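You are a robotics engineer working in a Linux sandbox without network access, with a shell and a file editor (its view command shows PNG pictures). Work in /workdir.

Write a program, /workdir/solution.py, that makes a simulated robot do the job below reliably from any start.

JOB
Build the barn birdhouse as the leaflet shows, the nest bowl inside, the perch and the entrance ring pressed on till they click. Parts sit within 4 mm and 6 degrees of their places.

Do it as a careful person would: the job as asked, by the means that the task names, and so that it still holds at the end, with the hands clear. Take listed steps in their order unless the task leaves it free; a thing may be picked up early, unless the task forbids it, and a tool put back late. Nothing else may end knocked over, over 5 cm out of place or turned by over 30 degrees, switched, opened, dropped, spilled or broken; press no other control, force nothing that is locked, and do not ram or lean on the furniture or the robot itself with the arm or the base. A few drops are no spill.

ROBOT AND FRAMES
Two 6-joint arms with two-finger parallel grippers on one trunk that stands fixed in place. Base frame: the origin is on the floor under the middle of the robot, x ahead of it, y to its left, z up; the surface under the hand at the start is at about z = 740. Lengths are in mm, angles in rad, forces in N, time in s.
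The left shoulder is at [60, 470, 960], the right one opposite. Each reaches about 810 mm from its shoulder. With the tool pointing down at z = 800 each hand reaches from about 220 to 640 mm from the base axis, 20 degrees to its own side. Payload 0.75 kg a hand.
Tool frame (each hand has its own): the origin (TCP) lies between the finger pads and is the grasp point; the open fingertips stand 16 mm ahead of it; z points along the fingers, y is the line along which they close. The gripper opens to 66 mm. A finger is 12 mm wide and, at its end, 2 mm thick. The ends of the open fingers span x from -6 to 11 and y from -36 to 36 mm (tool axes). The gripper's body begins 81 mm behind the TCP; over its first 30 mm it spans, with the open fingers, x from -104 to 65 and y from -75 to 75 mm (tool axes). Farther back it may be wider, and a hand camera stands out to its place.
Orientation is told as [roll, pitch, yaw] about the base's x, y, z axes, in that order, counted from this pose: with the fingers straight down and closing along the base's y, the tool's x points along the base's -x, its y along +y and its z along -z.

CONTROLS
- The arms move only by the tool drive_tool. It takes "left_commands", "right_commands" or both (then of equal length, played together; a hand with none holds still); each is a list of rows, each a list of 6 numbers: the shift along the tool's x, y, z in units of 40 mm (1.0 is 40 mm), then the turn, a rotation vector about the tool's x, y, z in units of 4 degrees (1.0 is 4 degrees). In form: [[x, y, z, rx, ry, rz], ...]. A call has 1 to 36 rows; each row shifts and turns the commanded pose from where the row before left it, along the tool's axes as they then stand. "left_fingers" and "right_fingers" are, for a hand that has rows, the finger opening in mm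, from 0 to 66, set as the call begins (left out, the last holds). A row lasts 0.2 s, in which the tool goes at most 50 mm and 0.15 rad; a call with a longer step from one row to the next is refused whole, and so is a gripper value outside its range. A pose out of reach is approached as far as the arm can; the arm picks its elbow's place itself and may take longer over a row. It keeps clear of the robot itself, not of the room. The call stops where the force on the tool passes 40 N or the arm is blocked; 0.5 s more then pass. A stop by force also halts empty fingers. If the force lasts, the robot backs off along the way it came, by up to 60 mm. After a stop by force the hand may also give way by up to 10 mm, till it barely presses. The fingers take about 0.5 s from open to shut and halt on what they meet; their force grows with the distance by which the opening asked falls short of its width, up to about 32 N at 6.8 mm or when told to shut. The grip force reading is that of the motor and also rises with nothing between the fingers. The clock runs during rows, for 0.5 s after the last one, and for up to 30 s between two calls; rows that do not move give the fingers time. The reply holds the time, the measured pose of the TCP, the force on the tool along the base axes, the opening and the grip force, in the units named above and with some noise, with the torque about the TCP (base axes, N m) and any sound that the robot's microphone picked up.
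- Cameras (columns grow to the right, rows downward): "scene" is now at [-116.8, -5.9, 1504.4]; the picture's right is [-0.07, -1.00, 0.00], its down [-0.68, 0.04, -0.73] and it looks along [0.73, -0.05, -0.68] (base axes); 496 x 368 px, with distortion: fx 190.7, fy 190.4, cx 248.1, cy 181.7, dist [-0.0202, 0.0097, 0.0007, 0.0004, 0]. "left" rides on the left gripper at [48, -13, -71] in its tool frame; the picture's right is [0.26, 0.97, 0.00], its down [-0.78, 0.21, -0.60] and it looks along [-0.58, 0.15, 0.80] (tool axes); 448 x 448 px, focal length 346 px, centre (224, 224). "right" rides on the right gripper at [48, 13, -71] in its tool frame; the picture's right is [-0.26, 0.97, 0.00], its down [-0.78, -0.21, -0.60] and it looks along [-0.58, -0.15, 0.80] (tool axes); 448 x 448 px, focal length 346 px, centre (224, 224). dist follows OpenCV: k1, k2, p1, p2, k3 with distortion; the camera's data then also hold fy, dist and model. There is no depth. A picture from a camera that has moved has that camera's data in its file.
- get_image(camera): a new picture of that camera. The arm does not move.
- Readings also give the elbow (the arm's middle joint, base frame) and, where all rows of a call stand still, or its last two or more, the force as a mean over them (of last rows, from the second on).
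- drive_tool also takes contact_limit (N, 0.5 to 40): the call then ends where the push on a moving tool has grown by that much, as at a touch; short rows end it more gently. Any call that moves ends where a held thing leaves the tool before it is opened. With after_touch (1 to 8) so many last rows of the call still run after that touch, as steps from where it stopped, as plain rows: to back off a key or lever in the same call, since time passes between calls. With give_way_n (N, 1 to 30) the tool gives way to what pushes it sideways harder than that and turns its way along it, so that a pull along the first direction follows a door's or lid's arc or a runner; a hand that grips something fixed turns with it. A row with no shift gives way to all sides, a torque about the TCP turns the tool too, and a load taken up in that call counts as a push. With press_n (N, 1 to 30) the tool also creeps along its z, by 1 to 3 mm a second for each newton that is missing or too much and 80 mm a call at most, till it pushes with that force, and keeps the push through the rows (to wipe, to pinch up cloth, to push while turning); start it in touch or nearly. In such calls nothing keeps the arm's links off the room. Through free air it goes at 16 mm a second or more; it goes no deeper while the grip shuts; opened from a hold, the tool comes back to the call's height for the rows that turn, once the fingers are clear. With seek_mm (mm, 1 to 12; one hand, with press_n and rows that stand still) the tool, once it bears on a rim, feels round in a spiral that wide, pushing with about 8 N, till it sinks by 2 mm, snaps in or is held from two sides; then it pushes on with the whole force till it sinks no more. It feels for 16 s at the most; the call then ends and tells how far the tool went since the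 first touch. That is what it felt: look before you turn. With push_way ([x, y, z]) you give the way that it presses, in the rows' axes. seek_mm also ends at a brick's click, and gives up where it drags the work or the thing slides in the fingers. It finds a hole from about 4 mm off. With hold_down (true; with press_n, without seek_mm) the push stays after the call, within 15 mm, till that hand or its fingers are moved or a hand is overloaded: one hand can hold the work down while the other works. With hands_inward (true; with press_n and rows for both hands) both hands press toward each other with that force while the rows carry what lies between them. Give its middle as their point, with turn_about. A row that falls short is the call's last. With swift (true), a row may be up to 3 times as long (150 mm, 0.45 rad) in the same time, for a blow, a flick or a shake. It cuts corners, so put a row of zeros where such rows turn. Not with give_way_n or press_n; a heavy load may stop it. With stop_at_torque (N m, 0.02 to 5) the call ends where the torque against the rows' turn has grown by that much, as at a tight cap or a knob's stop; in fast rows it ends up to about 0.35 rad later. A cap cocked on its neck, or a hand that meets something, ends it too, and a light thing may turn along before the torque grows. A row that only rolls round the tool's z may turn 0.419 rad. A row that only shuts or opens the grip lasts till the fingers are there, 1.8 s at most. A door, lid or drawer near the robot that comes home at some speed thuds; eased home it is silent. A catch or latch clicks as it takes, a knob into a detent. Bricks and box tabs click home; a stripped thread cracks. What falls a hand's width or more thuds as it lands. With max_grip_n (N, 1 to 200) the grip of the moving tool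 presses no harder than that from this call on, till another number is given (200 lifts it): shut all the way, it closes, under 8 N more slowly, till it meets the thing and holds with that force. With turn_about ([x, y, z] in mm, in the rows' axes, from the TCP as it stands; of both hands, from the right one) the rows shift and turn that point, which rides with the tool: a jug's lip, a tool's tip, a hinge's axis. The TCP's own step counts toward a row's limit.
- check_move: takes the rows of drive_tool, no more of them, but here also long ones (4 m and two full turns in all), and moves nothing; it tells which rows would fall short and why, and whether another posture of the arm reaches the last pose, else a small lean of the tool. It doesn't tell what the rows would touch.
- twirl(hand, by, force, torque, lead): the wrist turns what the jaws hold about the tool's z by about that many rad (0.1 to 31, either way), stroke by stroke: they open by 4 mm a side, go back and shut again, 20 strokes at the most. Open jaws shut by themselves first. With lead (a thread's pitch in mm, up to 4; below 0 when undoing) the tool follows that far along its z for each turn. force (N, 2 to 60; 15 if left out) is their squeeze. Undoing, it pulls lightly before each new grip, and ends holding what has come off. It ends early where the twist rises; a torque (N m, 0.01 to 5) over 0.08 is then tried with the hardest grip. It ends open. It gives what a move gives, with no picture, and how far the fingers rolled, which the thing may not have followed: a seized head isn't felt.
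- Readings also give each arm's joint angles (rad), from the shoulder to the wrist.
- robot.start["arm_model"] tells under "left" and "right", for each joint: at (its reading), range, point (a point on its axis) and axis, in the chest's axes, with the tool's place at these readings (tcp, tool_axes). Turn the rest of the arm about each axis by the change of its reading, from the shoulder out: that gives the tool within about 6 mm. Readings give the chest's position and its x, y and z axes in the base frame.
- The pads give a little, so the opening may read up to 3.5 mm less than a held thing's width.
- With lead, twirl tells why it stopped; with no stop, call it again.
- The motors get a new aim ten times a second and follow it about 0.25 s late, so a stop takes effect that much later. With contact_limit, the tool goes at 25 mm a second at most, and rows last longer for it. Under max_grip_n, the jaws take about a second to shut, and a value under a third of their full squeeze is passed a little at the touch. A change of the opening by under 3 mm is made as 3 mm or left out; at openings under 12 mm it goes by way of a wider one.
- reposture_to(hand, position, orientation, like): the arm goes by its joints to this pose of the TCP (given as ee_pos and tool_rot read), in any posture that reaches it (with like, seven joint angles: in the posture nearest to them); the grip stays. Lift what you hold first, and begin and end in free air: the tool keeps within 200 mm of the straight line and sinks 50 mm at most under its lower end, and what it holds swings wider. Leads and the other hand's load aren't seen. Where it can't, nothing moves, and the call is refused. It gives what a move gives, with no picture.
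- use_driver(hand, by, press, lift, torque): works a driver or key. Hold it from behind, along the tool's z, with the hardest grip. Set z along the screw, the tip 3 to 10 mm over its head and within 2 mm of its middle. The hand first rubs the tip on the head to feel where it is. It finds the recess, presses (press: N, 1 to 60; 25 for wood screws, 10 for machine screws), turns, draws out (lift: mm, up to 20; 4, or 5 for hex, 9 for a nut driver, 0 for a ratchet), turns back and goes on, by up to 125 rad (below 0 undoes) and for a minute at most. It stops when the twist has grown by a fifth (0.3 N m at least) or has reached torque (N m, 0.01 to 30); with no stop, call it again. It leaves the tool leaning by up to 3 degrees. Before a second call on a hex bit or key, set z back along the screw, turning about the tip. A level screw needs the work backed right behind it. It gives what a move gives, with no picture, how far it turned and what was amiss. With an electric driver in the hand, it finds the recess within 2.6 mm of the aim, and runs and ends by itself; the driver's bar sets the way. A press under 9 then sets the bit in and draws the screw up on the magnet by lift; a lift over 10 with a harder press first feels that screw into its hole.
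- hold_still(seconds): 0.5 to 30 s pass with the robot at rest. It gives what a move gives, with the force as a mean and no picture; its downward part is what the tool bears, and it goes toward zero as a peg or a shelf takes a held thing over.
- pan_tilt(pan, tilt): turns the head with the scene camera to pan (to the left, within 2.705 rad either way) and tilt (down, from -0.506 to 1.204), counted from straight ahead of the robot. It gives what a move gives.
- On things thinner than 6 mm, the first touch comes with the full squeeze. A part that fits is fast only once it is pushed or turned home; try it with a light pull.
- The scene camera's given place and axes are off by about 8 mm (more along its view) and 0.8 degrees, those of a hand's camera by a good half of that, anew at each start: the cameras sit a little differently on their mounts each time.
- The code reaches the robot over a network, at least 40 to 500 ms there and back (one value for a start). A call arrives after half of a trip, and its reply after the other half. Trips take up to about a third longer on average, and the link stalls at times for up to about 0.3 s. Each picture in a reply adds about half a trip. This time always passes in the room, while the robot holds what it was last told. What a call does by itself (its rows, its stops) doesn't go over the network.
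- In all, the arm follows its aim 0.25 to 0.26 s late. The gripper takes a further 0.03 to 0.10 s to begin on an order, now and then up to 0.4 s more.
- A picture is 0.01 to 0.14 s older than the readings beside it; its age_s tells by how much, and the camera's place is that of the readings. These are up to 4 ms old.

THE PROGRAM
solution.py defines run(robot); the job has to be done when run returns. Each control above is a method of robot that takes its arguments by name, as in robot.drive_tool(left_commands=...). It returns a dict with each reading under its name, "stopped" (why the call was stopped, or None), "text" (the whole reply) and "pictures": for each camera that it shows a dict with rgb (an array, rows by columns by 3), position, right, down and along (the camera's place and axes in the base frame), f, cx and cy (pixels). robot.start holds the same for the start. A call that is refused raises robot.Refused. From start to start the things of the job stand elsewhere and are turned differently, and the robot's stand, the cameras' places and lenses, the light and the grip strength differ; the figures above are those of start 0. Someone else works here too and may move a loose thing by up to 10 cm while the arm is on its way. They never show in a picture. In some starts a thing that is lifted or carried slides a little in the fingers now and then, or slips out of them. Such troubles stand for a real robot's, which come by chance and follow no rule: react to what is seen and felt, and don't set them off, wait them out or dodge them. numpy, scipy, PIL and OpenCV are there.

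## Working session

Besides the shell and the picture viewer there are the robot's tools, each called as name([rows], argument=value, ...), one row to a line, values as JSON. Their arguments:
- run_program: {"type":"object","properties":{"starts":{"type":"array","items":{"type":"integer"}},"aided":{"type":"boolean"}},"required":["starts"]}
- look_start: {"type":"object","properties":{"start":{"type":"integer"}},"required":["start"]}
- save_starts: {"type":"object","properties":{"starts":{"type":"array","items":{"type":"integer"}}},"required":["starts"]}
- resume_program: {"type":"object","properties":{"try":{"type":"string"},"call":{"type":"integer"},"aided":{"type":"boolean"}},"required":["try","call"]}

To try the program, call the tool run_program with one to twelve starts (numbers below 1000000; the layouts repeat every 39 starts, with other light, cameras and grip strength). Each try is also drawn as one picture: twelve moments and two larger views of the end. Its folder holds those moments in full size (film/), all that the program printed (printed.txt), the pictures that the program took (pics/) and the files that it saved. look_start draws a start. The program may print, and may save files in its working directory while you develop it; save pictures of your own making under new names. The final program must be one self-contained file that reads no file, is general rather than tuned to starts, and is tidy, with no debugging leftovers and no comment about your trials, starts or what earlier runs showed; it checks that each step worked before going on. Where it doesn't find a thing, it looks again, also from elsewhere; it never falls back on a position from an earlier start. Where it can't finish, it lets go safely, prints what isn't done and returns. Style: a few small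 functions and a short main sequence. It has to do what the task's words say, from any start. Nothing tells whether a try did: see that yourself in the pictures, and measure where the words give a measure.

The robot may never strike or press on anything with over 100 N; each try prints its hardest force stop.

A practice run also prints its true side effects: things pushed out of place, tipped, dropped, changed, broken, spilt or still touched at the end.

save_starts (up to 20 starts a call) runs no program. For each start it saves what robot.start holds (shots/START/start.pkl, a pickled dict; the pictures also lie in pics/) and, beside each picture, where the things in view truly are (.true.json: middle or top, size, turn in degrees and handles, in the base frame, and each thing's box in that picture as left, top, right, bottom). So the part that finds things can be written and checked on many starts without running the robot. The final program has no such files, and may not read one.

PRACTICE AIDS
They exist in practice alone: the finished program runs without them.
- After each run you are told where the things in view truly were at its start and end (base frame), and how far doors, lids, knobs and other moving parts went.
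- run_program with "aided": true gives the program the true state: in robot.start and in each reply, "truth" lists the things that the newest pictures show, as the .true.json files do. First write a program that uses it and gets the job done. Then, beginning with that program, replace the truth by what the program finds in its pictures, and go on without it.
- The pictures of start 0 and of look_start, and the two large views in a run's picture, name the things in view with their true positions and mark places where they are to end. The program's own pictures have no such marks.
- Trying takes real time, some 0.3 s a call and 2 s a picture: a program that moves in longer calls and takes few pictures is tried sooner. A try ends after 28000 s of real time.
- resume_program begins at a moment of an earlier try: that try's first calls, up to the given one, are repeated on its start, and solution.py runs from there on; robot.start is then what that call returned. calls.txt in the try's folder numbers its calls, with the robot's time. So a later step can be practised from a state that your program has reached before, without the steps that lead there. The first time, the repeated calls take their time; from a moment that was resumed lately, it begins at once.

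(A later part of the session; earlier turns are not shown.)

run_program(starts=[432,433,434,435,436,437,438,439,440,441,442,443])

```text
start 432: the program ran to its end; ended at 1401 s after 655 calls; force stops 0; side effects: none; picture: runs/060_start432/film.png
truly, at the start (base frame, mm): birdhouse floor middle [394.0, -40.0, 759.0], turned -171.0 degrees; nest bowl middle [648.0, -60.0, 763.0], turned -109.0 degrees; front gable middle [625.0, 160.0, 820.0], turned -90.0 degrees; flower gable middle [630.0, 305.0, 820.0], turned -90.0 degrees; window wall middle [530.0, 302.0, 804.0], turned -90.0 degrees; roof panel middle [630.0, -275.0, 783.0], turned -22.0 degrees; window wall middle [530.0, 158.0, 804.0], turned -90.0 degrees; roof panel middle [560.0, -275.0, 783.0], turned -22.0 degrees; ridge beam middle [438.0, 161.0, 765.0], turned 22.0 degrees; cupola roof middle [422.0, 281.0, 758.0], turned -93.0 degrees; rooster vane middle [475.0, -222.0, 772.0], turned -90.0 degrees; entrance ring middle [481.0, -305.0, 752.0], turned -138.0 degrees; birdhouse project board middle [500.0, -20.0, 749.0], turned -90.0 degrees
truly, at the end (base frame, mm): birdhouse floor middle [404.0, 3.0, 759.0], turned 0.0 degrees; front gable middle [404.0, -46.0, 833.0], turned 0.0 degrees; flower gable middle [404.0, 67.0, 833.0], turned 0.0 degrees; roof panel middle [361.0, 13.0, 890.0], turned 180.0 degrees; window wall middle [350.0, 13.0, 817.0], turned -90.0 degrees; roof panel middle [447.0, 13.0, 890.0], turned 0.0 degrees; ridge beam middle [404.0, 12.0, 910.0], turned 0.0 degrees; wooden cupola middle [404.0, 12.0, 936.0], turned 91.0 degrees; cupola roof middle [405.0, 12.0, 958.0], turned 1.0 degrees; rooster vane middle [406.0, 12.0,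 984.0], turned 1.0 degrees
ALL DONE []

start 433: the program ran to its end; ended at 1462 s after 711 calls; force stops 0; side effects: none; picture: runs/060_start433/film.png
truly, at the start (base frame, mm): birdhouse floor middle [441.0, -48.0, 759.0], turned 2.0 degrees; nest bowl middle [547.0, -199.0, 763.0], turned 107.0 degrees; front gable middle [675.0, 110.0, 820.0], turned -90.0 degrees; flower gable middle [680.0, 255.0, 820.0], turned -90.0 degrees; window wall middle [580.0, 252.0, 804.0], turned -90.0 degrees; roof panel middle [680.0, -325.0, 783.0], turned -23.0 degrees; window wall middle [580.0, 108.0, 804.0], turned -90.0 degrees; roof panel middle [610.0, -325.0, 783.0], turned -23.0 degrees; ridge beam middle [740.0, 223.0, 747.0], turned 178.0 degrees; wooden cupola middle [444.0, 306.0, 763.0], turned -81.0 degrees; cupola roof middle [463.0, 136.0, 758.0], turned -26.0 degrees; rooster vane middle [525.0, -272.0, 772.0], turned -90.0 degrees; entrance ring middle [412.0, -270.0, 752.0], turned 12.0 degrees; wooden perch middle [431.0, -434.0, 752.0], turned -39.0 degrees; birdhouse project board middle [550.0, -70.0, 749.0], turned -90.0 degrees
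truly, at the end (base frame, mm): birdhouse floor middle [449.0, 4.0, 759.0], turned 2.0 degrees; front gable middle [451.0, -44.0, 833.0], turned 2.0 degrees; flower gable middle [447.0, 68.0, 833.0], turned 2.0 degrees; roof panel middle [406.0, 12.0, 890.0], turned -178.0 degrees; window wall middle [395.0, 12.0, 817.0], turned -88.0 degrees; roof panel middle [492.0, 16.0, 890.0], turned 2.0 degrees; ridge beam middle [449.0, 14.0, 910.0], turned 2.0 degrees; wooden cupola middle [449.0, 14.0, 936.0], turned 2.0 degrees; cupola roof middle [450.0, 14.0, 958.0], turned 2.0 degrees; rooster vane middle [451.0, 14.0, 984.0], turned 2.0 degrees
ALL DONE []

start 434: the program ran to its end; ended at 1727 s after 785 calls; force stops 0; side effects: none; picture: runs/060_start434/film.png
truly, at the start (base frame, mm): birdhouse floor middle [567.0, -1.0, 759.0], turned -96.0 degrees; nest bowl middle [407.0, -118.0, 763.0], turned -98.0 degrees; front gable middle [620.0, 208.0, 820.0], turned -89.0 degrees; flower gable middle [622.0, 353.0, 820.0], turned -89.0 degrees; window wall middle [522.0, 348.0, 804.0], turned -89.0 degrees; roof panel middle [635.0, -226.0, 783.0], turned -175.0 degrees; window wall middle [525.0, 204.0, 804.0], turned -89.0 degrees; roof panel middle [565.0, -228.0, 783.0], turned -175.0 degrees; ridge beam middle [446.0, 205.0, 765.0], turned 137.0 degrees; wooden cupola middle [373.0, 384.0, 763.0], turned -115.0 degrees; cupola roof middle [328.0, -64.0, 758.0], turned -103.0 degrees; rooster vane middle [478.0, -176.0, 772.0], turned -89.0 degrees; entrance ring middle [329.0, -132.0, 751.0], turned -160.0 degrees; wooden perch middle [535.0, -312.0, 752.0], turned 80.0 degrees; birdhouse project board middle [499.0, 26.0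, 749.0], turned -89.0 degrees
truly, at the end (base frame, mm): birdhouse floor middle [384.0, -3.0, 759.0], turned -2.0 degrees; front gable middle [382.0, -52.0, 833.0], turned -2.0 degrees; flower gable middle [386.0, 61.0, 833.0], turned -2.0 degrees; roof panel middle [341.0, 8.0, 890.0], turned 178.0 degrees; window wall middle [330.0, 9.0, 817.0], turned -92.0 degrees; roof panel middle [427.0, 5.0, 890.0], turned -2.0 degrees; ridge beam middle [385.0, 7.0, 910.0], turned 178.0 degrees; wooden cupola middle [385.0, 7.0, 936.0], turned -2.0 degrees; cupola roof middle [385.0, 8.0, 958.0], turned -2.0 degrees; rooster vane middle [386.0, 8.0, 984.0], turned -2.0 degrees
ALL DONE []

start 435: the program ran to its end; ended at 1343 s after 568 calls; force stops 0; side effects: none; picture: runs/060_start435/film.png
truly, at the start (base frame, mm): birdhouse floor middle [412.0, 23.0, 759.0], turned -90.0 degrees; nest bowl middle [586.0, 25.0, 763.0], turned -127.0 degrees; front gable middle [569.0, 202.0, 820.0], turned -90.0 degrees; flower gable middle [574.0, 347.0, 820.0], turned -90.0 degrees; window wall middle [474.0, 344.0, 804.0], turned -90.0 degrees; roof panel middle [571.0, -233.0, 783.0], turned -158.0 degrees; window wall middle [473.0, 200.0, 804.0], turned -90.0 degrees; roof panel middle [501.0, -233.0, 783.0], turned -158.0 degrees; ridge beam middle [362.0, 292.0, 765.0], turned 179.0 degrees; wooden cupola middle [324.0, 415.0, 763.0], turned -120.0 degrees; cupola roof middle [276.0, 5.0, 758.0], turned -28.0 degrees; rooster vane middle [416.0, -179.0, 772.0], turned -90.0 degrees; entrance ring middle [332.0, -198.0, 752.0], turned 113.0 degrees; wooden perch middle [321.0, -288.0, 752.0], turned 67.0 degrees; birdhouse project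 board middle [442.0, 23.0, 749.0], turned -90.0 degrees; birdhouse leaflet middle [761.0, 3.0, 873.0], turned -86.0 degrees
truly, at the end (base frame, mm): birdhouse floor middle [344.0, 5.0, 759.0], turned 0.0 degrees; front gable middle [344.0, -44.0, 833.0], turned 0.0 degrees; flower gable middle [344.0, 70.0, 833.0], turned 0.0 degrees; roof panel middle [301.0, 15.0, 890.0], turned 180.0 degrees; window wall middle [290.0, 15.0, 817.0], turned -90.0 degrees; roof panel middle [387.0, 15.0, 890.0], turned 0.0 degrees; ridge beam middle [344.0, 15.0, 910.0], turned 0.0 degrees; wooden cupola middle [344.0, 15.0, 936.0], turned 0.0 degrees; cupola roof middle [344.0, 15.0, 958.0], turned -180.0 degrees; rooster vane middle [345.0, 15.0, 984.0], turned 1.0 degrees
ALL DONE []

start 436: the program ran to its end; ended at 1464 s after 681 calls; force stops 0; side effects: none; picture: runs/060_start436/film.png
truly, at the start (base frame, mm): birdhouse floor middle [470.0, -20.0, 759.0], turned -90.0 degrees; nest bowl middle [637.0, -71.0, 763.0], turned -101.0 degrees; front gable middle [625.0, 160.0, 820.0], turned -90.0 degrees; flower gable middle [630.0, 305.0, 820.0], turned -90.0 degrees; window wall middle [530.0, 302.0, 804.0], turned -90.0 degrees; roof panel middle [630.0, -275.0, 783.0], turned -158.0 degrees; window wall middle [530.0, 158.0, 804.0], turned -90.0 degrees; roof panel middle [560.0, -275.0, 783.0], turned -158.0 degrees; ridge beam middle [390.0, 183.0, 765.0], turned -44.0 degrees; wooden cupola middle [370.0, 372.0, 763.0], turned -118.0 degrees; cupola roof middle [333.0, 20.0, 758.0], turned 124.0 degrees; rooster vane middle [475.0, -222.0, 772.0], turned -90.0 degrees; entrance ring middle [333.0, -154.0, 752.0], turned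 -150.0 degrees; wooden perch middle [577.0, -386.0, 752.0], turned 162.0 degrees; birdhouse project board middle [500.0, -20.0, 749.0], turned -90.0 degrees
truly, at the end (base frame, mm): birdhouse floor middle [404.0, -2.0, 759.0], turned -1.0 degrees; front gable middle [404.0, -50.0, 833.0], turned -1.0 degrees; flower gable middle [405.0, 63.0, 833.0], turned -1.0 degrees; roof panel middle [361.0, 9.0, 890.0], turned 180.0 degrees; window wall middle [351.0, 9.0, 817.0], turned -91.0 degrees; roof panel middle [448.0, 8.0, 890.0], turned 0.0 degrees; ridge beam middle [404.0, 8.0, 910.0], turned 0.0 degrees; wooden cupola middle [404.0, 8.0, 936.0], turned 0.0 degrees; cupola roof middle [404.0, 8.0, 958.0], turned 0.0 degrees; rooster vane middle [405.0, 8.0, 984.0], turned 0.0 degrees
ALL DONE []

start 437: the program ran to its end; ended at 1599 s after 759 calls; force stops 0; side effects: none; picture: runs/060_start437/film.png
truly, at the start (base frame, mm): birdhouse floor middle [488.0, -46.0, 759.0], turned 104.0 degrees; nest bowl middle [392.0, -187.0, 763.0], turned -90.0 degrees; front gable middle [627.0, 153.0, 820.0], turned -90.0 degrees; flower gable middle [632.0, 298.0, 820.0], turned -90.0 degrees; window wall middle [532.0, 295.0, 804.0], turned -90.0 degrees; roof panel middle [632.0, -282.0, 783.0], turned -168.0 degrees; window wall middle [532.0, 151.0, 804.0], turned -90.0 degrees; roof panel middle [562.0, -282.0, 783.0], turned -168.0 degrees; ridge beam middle [402.0, 210.0, 765.0], turned 115.0 degrees; wooden cupola middle [484.0, 347.0, 763.0], turned 93.0 degrees; cupola roof middle [352.0, 100.0, 758.0], turned 144.0 degrees; rooster vane middle [477.0, -228.0, 772.0], turned -90.0 degrees; entrance ring middle [375.0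, -295.0, 752.0], turned -22.0 degrees; wooden perch middle [433.0, -407.0, 752.0], turned -74.0 degrees; birdhouse project board middle [502.0, -27.0, 749.0], turned -90.0 degrees
truly, at the end (base frame, mm): birdhouse floor middle [403.0, 0.0, 759.0], turned 0.0 degrees; front gable middle [404.0, -49.0, 833.0], turned 0.0 degrees; flower gable middle [403.0, 64.0, 833.0], turned 0.0 degrees; roof panel middle [360.0, 10.0, 890.0], turned -180.0 degrees; window wall middle [349.0, 10.0, 817.0], turned -90.0 degrees; roof panel middle [446.0, 11.0, 890.0], turned 0.0 degrees; ridge beam middle [403.0, 9.0, 910.0], turned -180.0 degrees; wooden cupola middle [403.0, 10.0, 936.0], turned -89.0 degrees; cupola roof middle [403.0, 10.0, 958.0], turned 1.0 degrees; rooster vane middle [405.0, 10.0, 984.0], turned 1.0 degrees
far wall: the far wall is not where it was
ring: the ring is not where it was
first panel: the first panel does not go in
ALL DONE []

start 438: the program ran to its end; ended at 1390 s after 696 calls; force stops 0; side effects: none; picture: runs/060_start438/film.png
truly, at the start (base frame, mm): birdhouse floor middle [422.0, -124.0, 759.0], turned -55.0 degrees; nest bowl middle [603.0, -155.0, 763.0], turned -115.0 degrees; front gable middle [625.0, 60.0, 820.0], turned -90.0 degrees; flower gable middle [630.0, 205.0, 820.0], turned -90.0 degrees; window wall middle [530.0, 202.0, 804.0], turned -90.0 degrees; roof panel middle [630.0, -375.0, 783.0], turned -59.0 degrees; window wall middle [530.0, 58.0, 804.0], turned -90.0 degrees; roof panel middle [560.0, -375.0, 783.0], turned -59.0 degrees; ridge beam middle [440.0, 130.0, 765.0], turned 0.0 degrees; wooden cupola middle [426.0, 320.0, 757.0], turned 20.0 degrees; cupola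 roof middle [323.0, 68.0, 757.0], turned -36.0 degrees; rooster vane middle [475.0, -322.0, 772.0], turned -90.0 degrees; entrance ring middle [354.0, -351.0, 752.0], turned -24.0 degrees; wooden perch middle [432.0, -483.0, 752.0], turned -105.0 degrees; birdhouse project board middle [500.0, -120.0, 749.0], turned -90.0 degrees
truly, at the end (base frame, mm): birdhouse floor middle [374.0, 2.0, 759.0], turned -1.0 degrees; front gable middle [374.0, -47.0, 833.0], turned -1.0 degrees; flower gable middle [375.0, 66.0, 833.0], turned -1.0 degrees; roof panel middle [332.0, 12.0, 890.0], turned 179.0 degrees; window wall middle [320.0, 12.0, 817.0], turned -91.0 degrees; roof panel middle [418.0, 11.0, 890.0], turned -1.0 degrees; ridge beam middle [375.0, 11.0, 910.0], turned -1.0 degrees; wooden cupola middle [375.0, 11.0, 936.0], turned 89.0 degrees; cupola roof middle [375.0, 12.0, 958.0], turned 0.0 degrees; rooster vane middle [377.0, 12.0, 984.0], turned 0.0 degrees
ALL DONE []

start 439: the program ran to its end; ended at 1539 s after 820 calls; force stops 0; side effects: none; picture: runs/060_start439/film.png
truly, at the start (base frame, mm): birdhouse floor middle [470.0, -20.0, 759.0], turned -90.0 degrees; nest bowl middle [390.0, -180.0, 763.0], turned -90.0 degrees; front gable middle [625.0, 160.0, 820.0], turned -90.0 degrees; flower gable middle [630.0, 305.0, 820.0], turned -90.0 degrees; window wall middle [530.0, 302.0, 804.0], turned -90.0 degrees; roof panel middle [630.0, -275.0, 783.0], turned -157.0 degrees; window wall middle [530.0, 158.0, 804.0], turned -90.0 degrees; roof panel middle [560.0, -275.0, 783.0], turned -157.0 degrees; ridge beam middle [440.0, 230.0, 765.0], turned 0.0 degrees; wooden cupola middle [493.0, 348.0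, 763.0], turned 42.0 degrees; cupola roof middle [340.0, 351.0, 758.0], turned 70.0 degrees; rooster vane middle [475.0, -222.0, 772.0], turned -90.0 degrees; entrance ring middle [331.0, -261.0, 752.0], turned -116.0 degrees; birdhouse project board middle [500.0, -20.0, 749.0], turned -90.0 degrees
truly, at the end (base frame, mm): birdhouse floor middle [403.0, -3.0, 759.0], turned -1.0 degrees; front gable middle [403.0, -52.0, 833.0], turned -1.0 degrees; flower gable middle [404.0, 61.0, 833.0], turned -1.0 degrees; roof panel middle [361.0, 7.0, 890.0], turned 179.0 degrees; window wall middle [350.0, 7.0, 817.0], turned -90.0 degrees; roof panel middle [447.0, 6.0, 890.0], turned -1.0 degrees; ridge beam middle [404.0, 7.0, 910.0], turned -1.0 degrees; wooden cupola middle [404.0, 8.0, 936.0], turned -91.0 degrees; cupola roof middle [404.0, 8.0, 958.0], turned 179.0 degrees; rooster vane middle [406.0, 8.0, 984.0], turned 0.0 degrees
first panel: the first panel does not go in
cupola: the cupola is not where it was
ALL DONE []

start 440: the program ran to its end; ended at 1628 s after 859 calls; force stops 0; side effects: none; picture: runs/060_start440/film.png
truly, at the start (base frame, mm): birdhouse floor middle [417.0, 81.0, 759.0], turned 90.0 degrees; nest bowl middle [627.0, -89.0, 763.0], turned 69.0 degrees; front gable middle [625.0, 210.0, 820.0], turned -90.0 degrees; flower gable middle [630.0, 355.0, 820.0], turned -90.0 degrees; window wall middle [530.0, 352.0, 804.0], turned -90.0 degrees; roof panel middle [630.0, -225.0, 783.0], turned -60.0 degrees; window wall middle [530.0, 208.0, 804.0], turned -90.0 degrees; roof panel middle [560.0, -225.0, 783.0], turned -60.0 degrees; ridge beam middle [353.0, 256.0, 765.0], turned -143.0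 degrees; wooden cupola middle [505.0, 455.0, 757.0], turned -122.0 degrees; cupola roof middle [485.0, 289.0, 758.0], turned 114.0 degrees; rooster vane middle [475.0, -172.0, 772.0], turned -90.0 degrees; entrance ring middle [341.0, -259.0, 752.0], turned 107.0 degrees; wooden perch middle [511.0, -276.0, 752.0], turned -113.0 degrees; birdhouse project board middle [500.0, 30.0, 749.0], turned -90.0 degrees
truly, at the end (base frame, mm): birdhouse floor middle [404.0, 3.0, 759.0], turned 0.0 degrees; front gable middle [404.0, -45.0, 833.0], turned 0.0 degrees; flower gable middle [404.0, 68.0, 833.0], turned 0.0 degrees; roof panel middle [361.0, 13.0, 890.0], turned -180.0 degrees; window wall middle [349.0, 13.0, 817.0], turned -90.0 degrees; roof panel middle [447.0, 13.0, 890.0], turned 0.0 degrees; ridge beam middle [404.0, 13.0, 910.0], turned 0.0 degrees; wooden cupola middle [404.0, 13.0, 936.0], turned -89.0 degrees; cupola roof middle [404.0, 14.0, 958.0], turned 1.0 degrees; rooster vane middle [405.0, 13.0, 984.0], turned 1.0 degrees
perch: the perch is not where it was
first panel: the first panel does not go in
ALL DONE []

start 441: the program ran to its end; ended at 1427 s after 704 calls; force stops 0; side effects: none; picture: runs/060_start441/film.png
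truly, at the start (base frame, mm): birdhouse floor middle [530.0, -36.0, 759.0], turned -167.0 degrees; nest bowl middle [389.0, 55.0, 763.0], turned -97.0 degrees; front gable middle [622.0, 159.0, 820.0], turned -90.0 degrees; flower gable middle [626.0, 304.0, 820.0], turned -90.0 degrees; window wall middle [526.0, 301.0, 804.0], turned -90.0 degrees; roof panel middle [628.0, -276.0, 783.0], turned -173.0 degrees; window wall middle [526.0, 157.0, 804.0], turned -90.0 degrees; roof panel middle [558.0, -276.0, 783.0], turned -173.0 degrees; ridge beam middle [434.0, 177.0, 765.0], turned -123.0 degrees; wooden cupola middle [356.0, 362.0, 763.0], turned -103.0 degrees; cupola roof middle [365.0, -81.0, 758.0], turned -47.0 degrees; rooster vane middle [473.0, -223.0, 772.0], turned -90.0 degrees; entrance ring middle [357.0, -300.0, 752.0], turned -161.0 degrees; birdhouse project board middle [497.0, -21.0, 749.0], turned -90.0 degrees
truly, at the end (base frame, mm): birdhouse floor middle [399.0, -1.0, 759.0], turned 0.0 degrees; front gable middle [399.0, -50.0, 833.0], turned 0.0 degrees; flower gable middle [399.0, 63.0, 833.0], turned 0.0 degrees; roof panel middle [356.0, 9.0, 890.0], turned -180.0 degrees; window wall middle [345.0, 9.0, 817.0], turned -90.0 degrees; roof panel middle [442.0, 9.0, 890.0], turned 0.0 degrees; ridge beam middle [399.0, 7.0, 910.0], turned -180.0 degrees; wooden cupola middle [399.0, 7.0, 936.0], turned 0.0 degrees; cupola roof middle [399.0, 7.0, 958.0], turned -179.0 degrees; rooster vane middle [400.0, 7.0, 984.0], turned 1.0 degrees
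floor: the bowl is not where it was
ALL DONE []

start 442: the program ran to its end; ended at 1448 s after 739 calls; force stops 0; side effects: none; picture: runs/060_start442/film.png
truly, at the start (base frame, mm): birdhouse floor middle [383.0, -141.0, 759.0], turned -1.0 degrees; nest bowl middle [578.0, -151.0, 763.0], turned -31.0 degrees; front gable middle [575.0, 60.0, 820.0], turned -90.0 degrees; flower gable middle [580.0, 205.0, 820.0], turned -90.0 degrees; window wall middle [480.0, 202.0, 804.0], turned -90.0 degrees; roof panel middle [580.0, -375.0, 783.0], turned -102.0 degrees; window wall middle [480.0, 58.0, 804.0], turned -90.0 degrees; roof panel middle [510.0, -375.0, 783.0], turned -102.0 degrees; ridge beam middle [391.0, 84.0, 765.0], turned 0.0 degrees; wooden cupola middle [340.0, 273.0, 763.0], turned -111.0 degrees; cupola roof middle [299.0, 106.0, 758.0], turned -141.0 degrees; rooster vane middle [425.0, -322.0, 772.0], turned -90.0 degrees; entrance ring middle [314.0, -294.0, 752.0], turned 77.0 degrees; wooden perch middle [448.0, -415.0, 752.0], turned 70.0 degrees; birdhouse project board middle [450.0, -120.0, 749.0], turned -90.0 degrees; birdhouse leaflet middle [744.0, -107.0, 873.0], turned -93.0 degrees
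truly, at the end (base frame, mm): birdhouse floor middle [356.0, 7.0, 759.0], turned -1.0 degrees; front gable middle [355.0, -42.0, 833.0], turned 0.0 degrees; flower gable middle [356.0, 71.0, 833.0], turned -1.0 degrees; roof panel middle [313.0, 17.0, 890.0], turned 180.0 degrees; window wall middle [302.0, 17.0, 817.0], turned -91.0 degrees; roof panel middle [399.0, 16.0, 890.0], turned 0.0 degrees; ridge beam middle [355.0, 16.0, 910.0], turned 0.0 degrees; wooden cupola middle [355.0, 17.0, 936.0], turned 0.0 degrees; cupola roof middle [355.0, 17.0, 958.0], turned 0.0 degrees; rooster vane middle [356.0, 17.0, 984.0], turned 1.0 degrees
floor: the hat is not where it was
ALL DONE []

start 443: the program ran to its end; ended at 2036 s after 870 calls; force stops 0; side effects: none; picture: runs/060_start443/film.png
truly, at the start (base frame, mm): birdhouse floor middle [597.0, -29.0, 759.0], turned 178.0 degrees; nest bowl middle [392.0, -149.0, 763.0], turned 136.0 degrees; front gable middle [625.0, 210.0, 820.0], turned -90.0 degrees; flower gable middle [630.0, 355.0, 820.0], turned -90.0 degrees; window wall middle [530.0, 352.0, 804.0], turned -90.0 degrees; roof panel middle [630.0, -225.0, 783.0], turned -180.0 degrees; window wall middle [530.0, 208.0, 804.0], turned -90.0 degrees; roof panel middle [560.0, -225.0, 783.0], turned -180.0 degrees; ridge beam middle [297.0, 290.0, 747.0], turned 176.0 degrees; wooden cupola middle [386.0, 373.0, 763.0], turned -104.0 degrees; rooster vane middle [475.0, -172.0, 772.0], turned -90.0 degrees; entrance ring middle [361.0, -303.0, 752.0], turned 1.0 degrees; wooden perch middle [459.0, -316.0, 752.0], turned 2.0 degrees; birdhouse project board middle [500.0, 30.0, 749.0], turned -90.0 degrees
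truly, at the end (base frame, mm): birdhouse floor middle [403.0, -2.0, 759.0], turned -1.0 degrees; front gable middle [403.0, -50.0, 833.0], turned -1.0 degrees; flower gable middle [404.0, 62.0, 833.0], turned -1.0 degrees; roof panel middle [361.0, 8.0, 890.0], turned 179.0 degrees; window wall middle [349.0, 8.0, 817.0], turned -91.0 degrees; roof panel middle [447.0, 8.0, 890.0], turned -1.0 degrees; ridge beam middle [404.0, 8.0, 910.0], turned -1.0 degrees; wooden cupola middle [404.0, 8.0, 936.0], turned -1.0 degrees; cupola roof middle [404.0, 9.0, 958.0], turned -1.0 degrees; rooster vane middle [405.0, 9.0, 984.0], turned -1.0 degrees
first panel: the first panel does not go in
first panel: the first panel does not go in
first panel: the right arm can't go straight there
first panel: the right arm does not reach that far
ALL DONE []
```

```bash
cd /workdir; cat t57.py; python t57.py 060 | cut -c1-260; for s in 437 439 440 443; do grep -n "checkpoint beam\|checkpoint first panel" runs/060_start$s/log.txt; done
```

```text
"""splay and lean at the panel's tries"""
from lk import *
import re
np.set_printoptions(precision=1,suppress=True,linewidth=200)
def splay(w): return np.subtract(*[carry(w.pose(n,'floor'),Z*NOTCH)[1] for n in GABLES])-108
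for run in sorted(glob.glob('/workdir/runs/0*_start*')):
    run=run.split('/')[-1]
    if run[:3] not in sys.argv[1:]: continue
    L=open(f'/workdir/runs/{run}/log.txt').read().splitlines()
    num=lambda l:int(l[1:].split()[0])
    ck={l.split('checkpoint ')[1]:num(l) for l in L if 'checkpoint' in l and l[0]=='['}
    if 'first panel' not in ck: continue
    looks=sorted(int(f[-8:-4]) for f in glob.glob(f'/workdir/runs/{run}/look_*.pkl'))
    out=[]
    for l in L:
        if l[0]!='[' or not ck['ring']<num(l)<=ck['first panel']: continue
        if 'splay' in l and 'False' not in l: out.append('beam:%.1f'%float(l.split()[-1]))
        if 'nudge right' in l: out.append('NUDGE')
        if '] slide' in l and num(l)>ck['beam']:
            k=[x for x in looks if x<num(l)][-1]; w=pickle.load(open(f'/workdir/runs/{run}/look_{k:04d}.pkl','rb'))['after']
            d=float(l.split()[-1]); out.append('%.1f%s'%(splay(w),'*' if d>=1.4 else ''))
    print(run[4:],*out)
start432 beam:1.4 NUDGE 0.2* 0.1*
start433 beam:-0.3 0.0* 0.2*
start434 beam:1.6 NUDGE 0.5* 0.5* 0.5* 0.5*
start435 beam:0.4 0.4* 0.6* 0.6* 0.7*
start436 beam:1.6 NUDGE 0.1* 0.1* -0.1* 0.1* 0.7*
start437 beam:7.0 NUDGE 0.4* 0.8 1.0 1.5 2.0* NUDGE 0.2 0.3 0.6 0.6 0.5 1.0* 1.2* 0.7* 0.7*
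start438 beam:3.1 NUDGE -0.2* 0.1*
start439 beam:1.5 NUDGE -0.8 0.1 -0.2 -0.1 -0.4 0.9* 0.9 1.2 1.4 1.5 1.9 2.6 2.3 2.2 1.2* NUDGE 0.1 0.3* 0.7* 0.9*
start440 beam:1.4 NUDGE -0.6* -0.1 0.1 0.1 0.5 0.4 0.7 -0.1 1.3 1.0 1.7 4.6 NUDGE -0.0* 0.3*
start441 beam:1.6 NUDGE 0.6* 0.2*
start442 beam:-0.6 -0.2 0.4* -0.2 0.3 0.4 1.1* 1.1* 0.9*
start443 beam:1.8 NUDGE 0.5 1.7 2.0 NUDGE 2.6 3.3 NUDGE NUDGE 0.7* 0.3*
768:[435 965s] == checkpoint beam
1277:[611 1285s] == checkpoint first panel
904:[458 909s] == checkpoint beam
1529:[635 1200s] == checkpoint first panel
1039:[523 1042s] == checkpoint beam
1516:[670 1285s] == checkpoint first panel
733:[462 1131s] == checkpoint beam
1119:[649 1548s] == checkpoint first panel
```

```bash
cd /workdir && cat lg.sh; X='\] \+[lrs] ' ./lg.sh 060_start443 462 649 | cut -c1-170
```

```text
#!/bin/bash
# lg.sh run from to : log without rack measurements
awk -v a=${2:-0} -v b=${3:-99999} '{ if (match($0,/^\[[0-9]+/)) n=substr($0,2,RLENGTH-1)+0; if (n>=a && n<=b) print }' /workdir/runs/$1/log.txt | cut -c1-${W:-200} | grep -v "${X:-zzzz}" | sed -e 's/  */ /g'
[462 1131s] off beam 0.0 0.0
[462 1131s] == checkpoint beam
[462 1131s] plan first panel right 3.2 z [-0.77 0. -0.64]
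[469 1147s] settle 1 [ 2.62 -1.75 -0.37 -0.33 0.04 0.24] -2.4
[470 1149s] settle 1 [-0.09 -0.03 -0.28 -0.12 0.11 0.13] -1.3
[471 1150s] gripped first panel 6.7 [ 0.21 0.01 0.3 -0.17 -0.05 -0.09]
[473 1153s] in hand first panel 7.0 [-0.57 0.32 0.14 -0.21 -0.4 0.16]
[477 1165s] sight [ 2.74 -1.92 17.62 -0.77 1.05 -0.31] 0
[479 1170s] settle 0 [-1.22 -0.1 -0.65 -0.09 -0.12 0.15] -1.4
[479 1170s] hover [-1.22 -0.1 5.35 -0.09 -0.12 0.15] -5.4
[479 1170s] hampered? 0.7 2.5 0.08
[481 1170s] sight [-1.47 -0.11 5.57 0.04 0.13 0.08] -5.6
[483 1175s] settle 0 [ 0.25 0.12 -0.71 -0.23 0.12 0.06] 0.5
[484 1177s] settle 1 [-0.67 -0.04 -1. -0.19 -0.14 0.23] 0.8
[485 1179s] settle 1 [ 0.71 -1.62 -0.75 -0.06 -0.03 -0.22] -1.1
[486 1181s] settle 1 [ 0.26 -1.28 -1.08 0.11 0.45 -0.05] -0.8
[487 1183s] settle 1 [ 0.61 -0.29 -3.5 -0.65 0.4 -0.15] 0.1
[488 1185s] settle 1 [ 0.21 0.47 -0.67 -0.12 0.08 -0.2 ] -0.2
[488 1185s] hover [ 0.21 0.47 1.13 -0.12 0.08 -0.2 ] -1.2
[489 1187s] slide [-0.29 -0.03 0.55 -0.01 1.1 -0.09] -0.7
[491 1187s] sight [-0.07 0.53 0.84 0.25 1.08 -0.17] -1.2
[494 1191s] sight [ 1.42 -0.49 4.58 0.05 0.1 0.04] -4.6
[496 1196s] settle 1 [-0.73 0.93 1.08 0.01 0.07 0.14] -1.4
[497 1198s] settle 1 [-0.78 0.83 1.17 0.01 0.07 0.14] -1.8
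[498 1200s] settle 1 [-1.26 0.81 0.03 -0.22 0.21 0.23] -2.7
[499 1202s] settle 1 [ 0.23 0.03 -0.16 -0.02 0.56 -0.19] -2.6
[499 1202s] hover [ 0.23 0.03 1.64 -0.02 0.56 -0.19] -1.7
[500 1204s] slide [-0.02 -0.46 1.21 0.07 1.23 -0.11] -1.4
[502 1204s] sight [ 0.13 0.12 0.61 -0.09 1.21 -0.13] -0.8
[505 1208s] sight [ 0.19 -0.28 3.61 -0.02 0.52 0.04] -3.7
[507 1213s] settle 1 [-0.71 0.74 1.55 -0.12 0.5 0.04] -5.4
[508 1215s] settle 1 [-1.01 0.79 0.27 -0.38 0.71 0.02] -6.6
[509 1217s] settle 1 [ 0.56 0.23 0.89 -0.16 0.75 -0.42] -6.2
[510 1219s] settle 1 [ 0.14 -0.35 -1.13 -0.61 1.09 -0.06] -6.3
[510 1219s] hover [ 0.14 0.25 0.67 -0.61 1.09 -0.06] -1.3
[511 1221s] slide [ 0.59 -0.27 0.73 -0.1 1.81 -0.29] -1.0
[513 1221s] sight [ 0.81 0.22 0.77 -0.22 2.1 -0.3 ] -1.2
[515 1227s] TROUBLE the first panel does not go in
[517 1240s] touching 12.0
[521 1251s] settle 1 [-1.87 0.03 2.12 0.38 0.07 -0.2 ] 4.4
[522 1252s] settle 1 [-1.15 0.43 1.07 0.29 -0.11 -0.07] 4.3
[523 1254s] settle 1 [-1.41 -0.15 1.63 0.24 0.01 -0.15] 3.7
[524 1256s] settle 1 [-0.08 0.45 0.31 0.47 -0.25 0.13] 4.4
[528 1268s] settle 1 [ 1.81 -0.39 -0.72 -0.07 -0.24 -0.32] -0.4
[529 1270s] settle 1 [-0.36 0.59 0.61 0.17 -0.04 -0.09] -0.6
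[530 1272s] nudge left [-0.48 -0.74 -3.28] [-0.12 -1.26 -2.76]
[531 1275s] nudge right [2.39 0.37 0.92] [ 1.3 -0.38 -0.24]
[537 1292s] sight [ 4.61 -1. 24.59 -0.5 0.05 -3.16] 0
[539 1298s] settle 1 [ 0.49 -0.47 0.08 -0.55 1.09 -0.25] -8.5
[539 1298s] hover [ 0.49 -0.47 6.08 -0.55 1.09 -0.25] -6.7
[539 1298s] hampered? 1.1 2.2 0.19
[541 1298s] sight [ 0.01 -0.02 6.05 -0.49 1.28 -0.3 ] -6.6
[543 1303s] settle 0 [ 0.85 -0.35 -0.21 -0.02 0.08 -0.23] -0.2
[544 1305s] settle 1 [-0.22 0.52 0.62 -0.1 -0.14 0.09] -0.3
[545 1306s] settle 1 [ 0.02 0.31 0.27 -0.19 -0.07 0.08] -0.3
[545 1306s] hover [ 0.02 0.31 2.07 -0.19 -0.07 0.08] -2.2
[546 1309s] slide [ 0.02 -0.58 0.81 0.02 0.79 -0.22] -0.9
[548 1309s] sight [ 0.22 -0.17 0.7 0.16 0.74 -0.44] -0.9
[551 1313s] sight [-1.07 0.79 5.01 0.25 0.06 0.35] -5.2
[553 1318s] settle 1 [-0.17 -0.95 -2.64 -0.18 1.21 -0.07] -3.4
[554 1320s] settle 1 [ 0.68 -1.18 -1.6 -0.43 0.51 -0.26] -3.9
[555 1322s] settle 1 [ 0. 0.08 0.12 -0.2 0.07 -0.14] -2.8
[555 1322s] hover [ 0. 0.08 1.92 -0.2 0.07 -0.14] -2.1
[556 1324s] slide [-0.72 0.38 0.74 0.01 1.07 -0.07] -0.9
[558 1324s] sight [ 0.38 0.47 1.26 0.25 0.93 -0.56] -1.6
[560 1330s] TROUBLE the first panel does not go in
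[565 1345s] settle 1 [ 0.88 -0.61 -0.49 -0.04 -0.25 0. ] 2.0
[570 1355s] settle 1 [ 0.55 0.04 -0.73 0.24 -0.06 0.19] 3.1
[574 1367s] touching 12.0
[578 1377s] settle 1 [-1.79 1.96 1.75 0.08 0.09 -0.07] 0.3
[579 1379s] settle 1 [-0.52 -0.83 0.18 0.06 0.07 -0.07] 1.9
[583 1391s] settle 1 [ 2.53 0.37 -0.3 -0. -0.64 -0.41] 1.6
[584 1393s] settle 1 [ 1.51 -0.09 -0.65 -0.14 -0.18 -0.52] 1.2
[585 1395s] settle 1 [ 1.27 2.56 0.15 0.39 -0.06 -0.08] 0.4
[586 1396s] settle 1 [ 0.52 -1.24 -0.08 -0.32 -0.26 0.05] 1.0
[587 1399s] nudge left [ 2.66 4.25 -2.1 ] [ 2.03 3.5 -1.76]
[588 1402s] nudge right [10.46 -5.7 0.11] [ 5.42 -6.35 -0.02]
[594 1418s] sight [-7.59 -5.88 22.8 -0.8 1.02 5.15] 0
[594 1418s] TROUBLE the right arm can't go straight there
[596 1434s] touching 12.0
[600 1444s] settle 1 [-1.83 1.01 1.33 0.52 -0.06 0.25] 5.8
[601 1446s] settle 1 [-1.32 0.29 0.26 0.23 -0.08 -0.1 ] 5.1
[602 1448s] settle 1 [-1.14 -0.53 0.61 -0.03 -0.23 -0.13] 5.6
[603 1450s] settle 1 [-0.46 0.03 1.46 0.23 -0.49 -0.07] 6.2
[608 1464s] settle 1 [ 1.32 1.29 -0.05 -0.21 -0.35 -0.45] 5.5
[609 1466s] settle 1 [ 0.6 -0.37 -1.19 -0.36 -0.58 0. ] 8.3
[610 1468s] nudge left [ 1.51 -0.7 -0.4 ] [ 1.13 -1.03 -0.29]
[611 1471s] nudge right [ 0.08 -1.26 -3.19] [-0.46 -0.74 -2.1 ]
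[613 1475s] TROUBLE the right arm does not reach that far
[618 1493s] settle 1 [ 1.24 -0.48 0.37 -0.03 -0.33 0.38] 0.6
[623 1502s] settle 1 [ 0.96 -0.39 0.16 -0.18 0.03 0.19] -2.5
[630 1519s] sight [ 2.54 -4.23 20.41 -0.31 0.72 -2.25] 0
[632 1524s] settle 0 [-1. -0.41 2.27 0.02 -0.31 0.1 ] -4.7
[632 1524s] hover [-1. -0.41 8.27 0.02 -0.31 0.1 ] -8.3
[632 1524s] hampered? 2.0 3.7 0.13
[634 1524s] sight [-1.93 -0.58 8.29 0.1 0.06 -0.05] -8.4
[636 1529s] settle 0 [ 1.66 0.18 -0.34 -0.08 -0.15 -0.18] 3.9
[637 1531s] settle 1 [-0.48 -0.58 -2.69 -0.22 -0.45 0.23] 4.1
[638 1533s] settle 1 [-0.34 0.4 -1.83 -0.16 -0.29 0.11] 3.4
[639 1535s] settle 1 [ 0.46 -0.1 -1.4 -0.12 -0.41 -0.02] 3.8
[639 1535s] hover [ 0.46 -0.1 0.4 -0.12 -0.41 -0.02] -0.5
[640 1537s] slide [-0.08 -0.41 -4.39 -0.21 0.66 -0.22] 4.1
[642 1537s] sight [ 0.35 -0.37 -4.28 -0.03 0.82 -0.34] 4.2
[643 1542s] slide [ 0.26 -0.28 -9.07 0.37 0.37 -0.09] 8.7
[645 1542s] sight [ 0.24 0.28 -9.28 0.33 0.36 0.04] 9.0
[645 1542s] lean 0.5 [np.float64(54.2), np.float64(-54.1)]
[649 1548s] sight [ 1.12 -0.04 -10.4 -0.03 -0.01 -0.02] 10.4
[649 1548s] splay False
[649 1548s] off first panel 0.9 0.0
[649 1548s] == checkpoint first panel
[649 1548s] plan second panel right 3.5 z [-0.77 0. -0.64]
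```

```bash
cd /workdir && X='\] \+[lrs] \|settle\|in hand' ./lg.sh 060_start439 458 635 | cut -c1-150 | grep -v sight; grep -n "def report" -A3 src/sa_build.py; grep -n "def sight" -A22 src/sa_build.py | grep log
```

```text
[458 909s] off beam 0.0 0.0
[458 909s] == checkpoint beam
[458 909s] plan first panel right 3.3 z [-0.77 0. -0.64]
[466 924s] gripped first panel 6.8 [ 0.45 -0.08 1.15 -0.12 0.11 0.28]
[474 942s] hover [-0.36 -0.68 7.93 -0.04 -0.25 0.13] -8.0
[474 942s] hampered? 1.3 1.6 0.11
[484 956s] hover [-2.43 1.52 0.92 -0.31 0.66 0.38] -1.2
[485 958s] slide [-1.24 0.23 0.1 -0.12 1.63 -0.11] -0.4
[498 976s] hover [ 0.79 -1.16 1.31 -0.17 0.9 -0.39] -1.6
[499 978s] slide [-0.96 -0.44 0.49 -0.08 2.14 0.01] -0.8
[509 990s] hover [ 0.28 0.52 2.91 0.28 -0.51 -0.19] -3.2
[510 992s] slide [ 0.08 -0.61 0.13 0.03 0.8 -0.19] -0.2
[517 1000s] hover [ 0.24 -0.82 1.45 -0.38 1.01 -0.11] -1.9
[518 1002s] slide [-0.94 -0.17 0.53 -0.26 1.85 -0.17] -1.0
[521 1008s] slide [-1.95 1.38 1.38 0.59 -0.08 0.33] -1.9
[534 1024s] hover [ 1.65 -0.63 1.32 -0.14 0.57 -0.2 ] -1.5
[535 1026s] slide [ 0.04 -0.31 -2.27 0.18 2.05 0.02] 1.9
[538 1033s] slide [ 1.19 0.21 -1. 1.07 -0.41 -0.15] 0.1
[545 1041s] hover [-0.79 0.24 2.71 -0.08 0.57 -0.09] -2.8
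[546 1043s] slide [-2.31 -0.51 0.26 -0.33 1.8 -0.1 ] -0.7
[549 1050s] slide [ 0.37 -0.41 -0.24 0.23 -0.03 -0.26] 0.0
[558 1060s] hover [-0. 1.33 0.76 -0.37 1.13 -0.34] -1.2
[559 1062s] slide [-0.22 0.73 0.13 -0.31 1.83 -0.18] -0.6
[562 1069s] slide [-0.35 0.65 0.72 0.35 -0.34 0.01] -1.0
[565 1076s] slide [-1.12 2.03 1.1 0.54 -0.56 0.11] -1.6
[577 1091s] hover [-0.01 -0.95 1.48 -0.61 0.84 -0.28] -2.1
[578 1093s] slide [-0.37 -1.43 0.37 -0.26 2.35 -0.24] -0.8
[581 1100s] slide [-0.56 0.58 -1.21 0.53 -0.07 0.23] 0.8
[584 1106s] slide [ 0.61 0.25 -1.67 0.28 -0.32 -0.03] 1.4
[588 1111s] TROUBLE the first panel does not go in
[590 1124s] touching 12.0
[601 1149s] nudge left [-1.75 -1. -2.53] [-1.33 -1.21 -2.22]
[602 1151s] nudge right [-0.69 0.81 -0.83] [ 0.28 0.9 -0.91]
[610 1171s] hover [ 0.16 0.04 5.26 -0.66 1.29 -0.24] -5.9
[610 1171s] hampered? 1.2 2.6 0.13
[614 1176s] hover [-0.36 0.01 2.45 -0.35 0.45 0.03] -2.8
[615 1178s] slide [-0.26 -0.31 -0.25 -0.1 1.91 -0.12] -0.0
[622 1186s] hover [ 0.06 0.06 1.45 -0.39 0.7 -0.2 ] -1.9
[623 1188s] slide [-1.59 0.17 -4.61 -0.71 2.41 0.07] 3.8
[626 1192s] slide [ 0.49 -1.63 -9.66 0.43 -0.18 0.04] 9.3
[628 1192s] lean -2.4 [np.float64(52.7), np.float64(-56.1)]
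[629 1195s] slide [ 1.18 1.96 -10.05 0.45 0.31 -0.3 ] 9.7
[631 1195s] lean -0.5 [np.float64(54.3), np.float64(-54.6)]
[635 1200s] splay False
[635 1200s] off first panel 1.3 0.6
[635 1200s] == checkpoint first panel
[635 1200s] plan second panel right 2.2 z [-0.77 0. -0.64]
329:    def report(self, tag):
330-        log(tag, to_twist(self.reached()) * [1, 1, 1, 57, 57, 57], round(self.sunk(), 1))
331-
332-    def sight(self):
```

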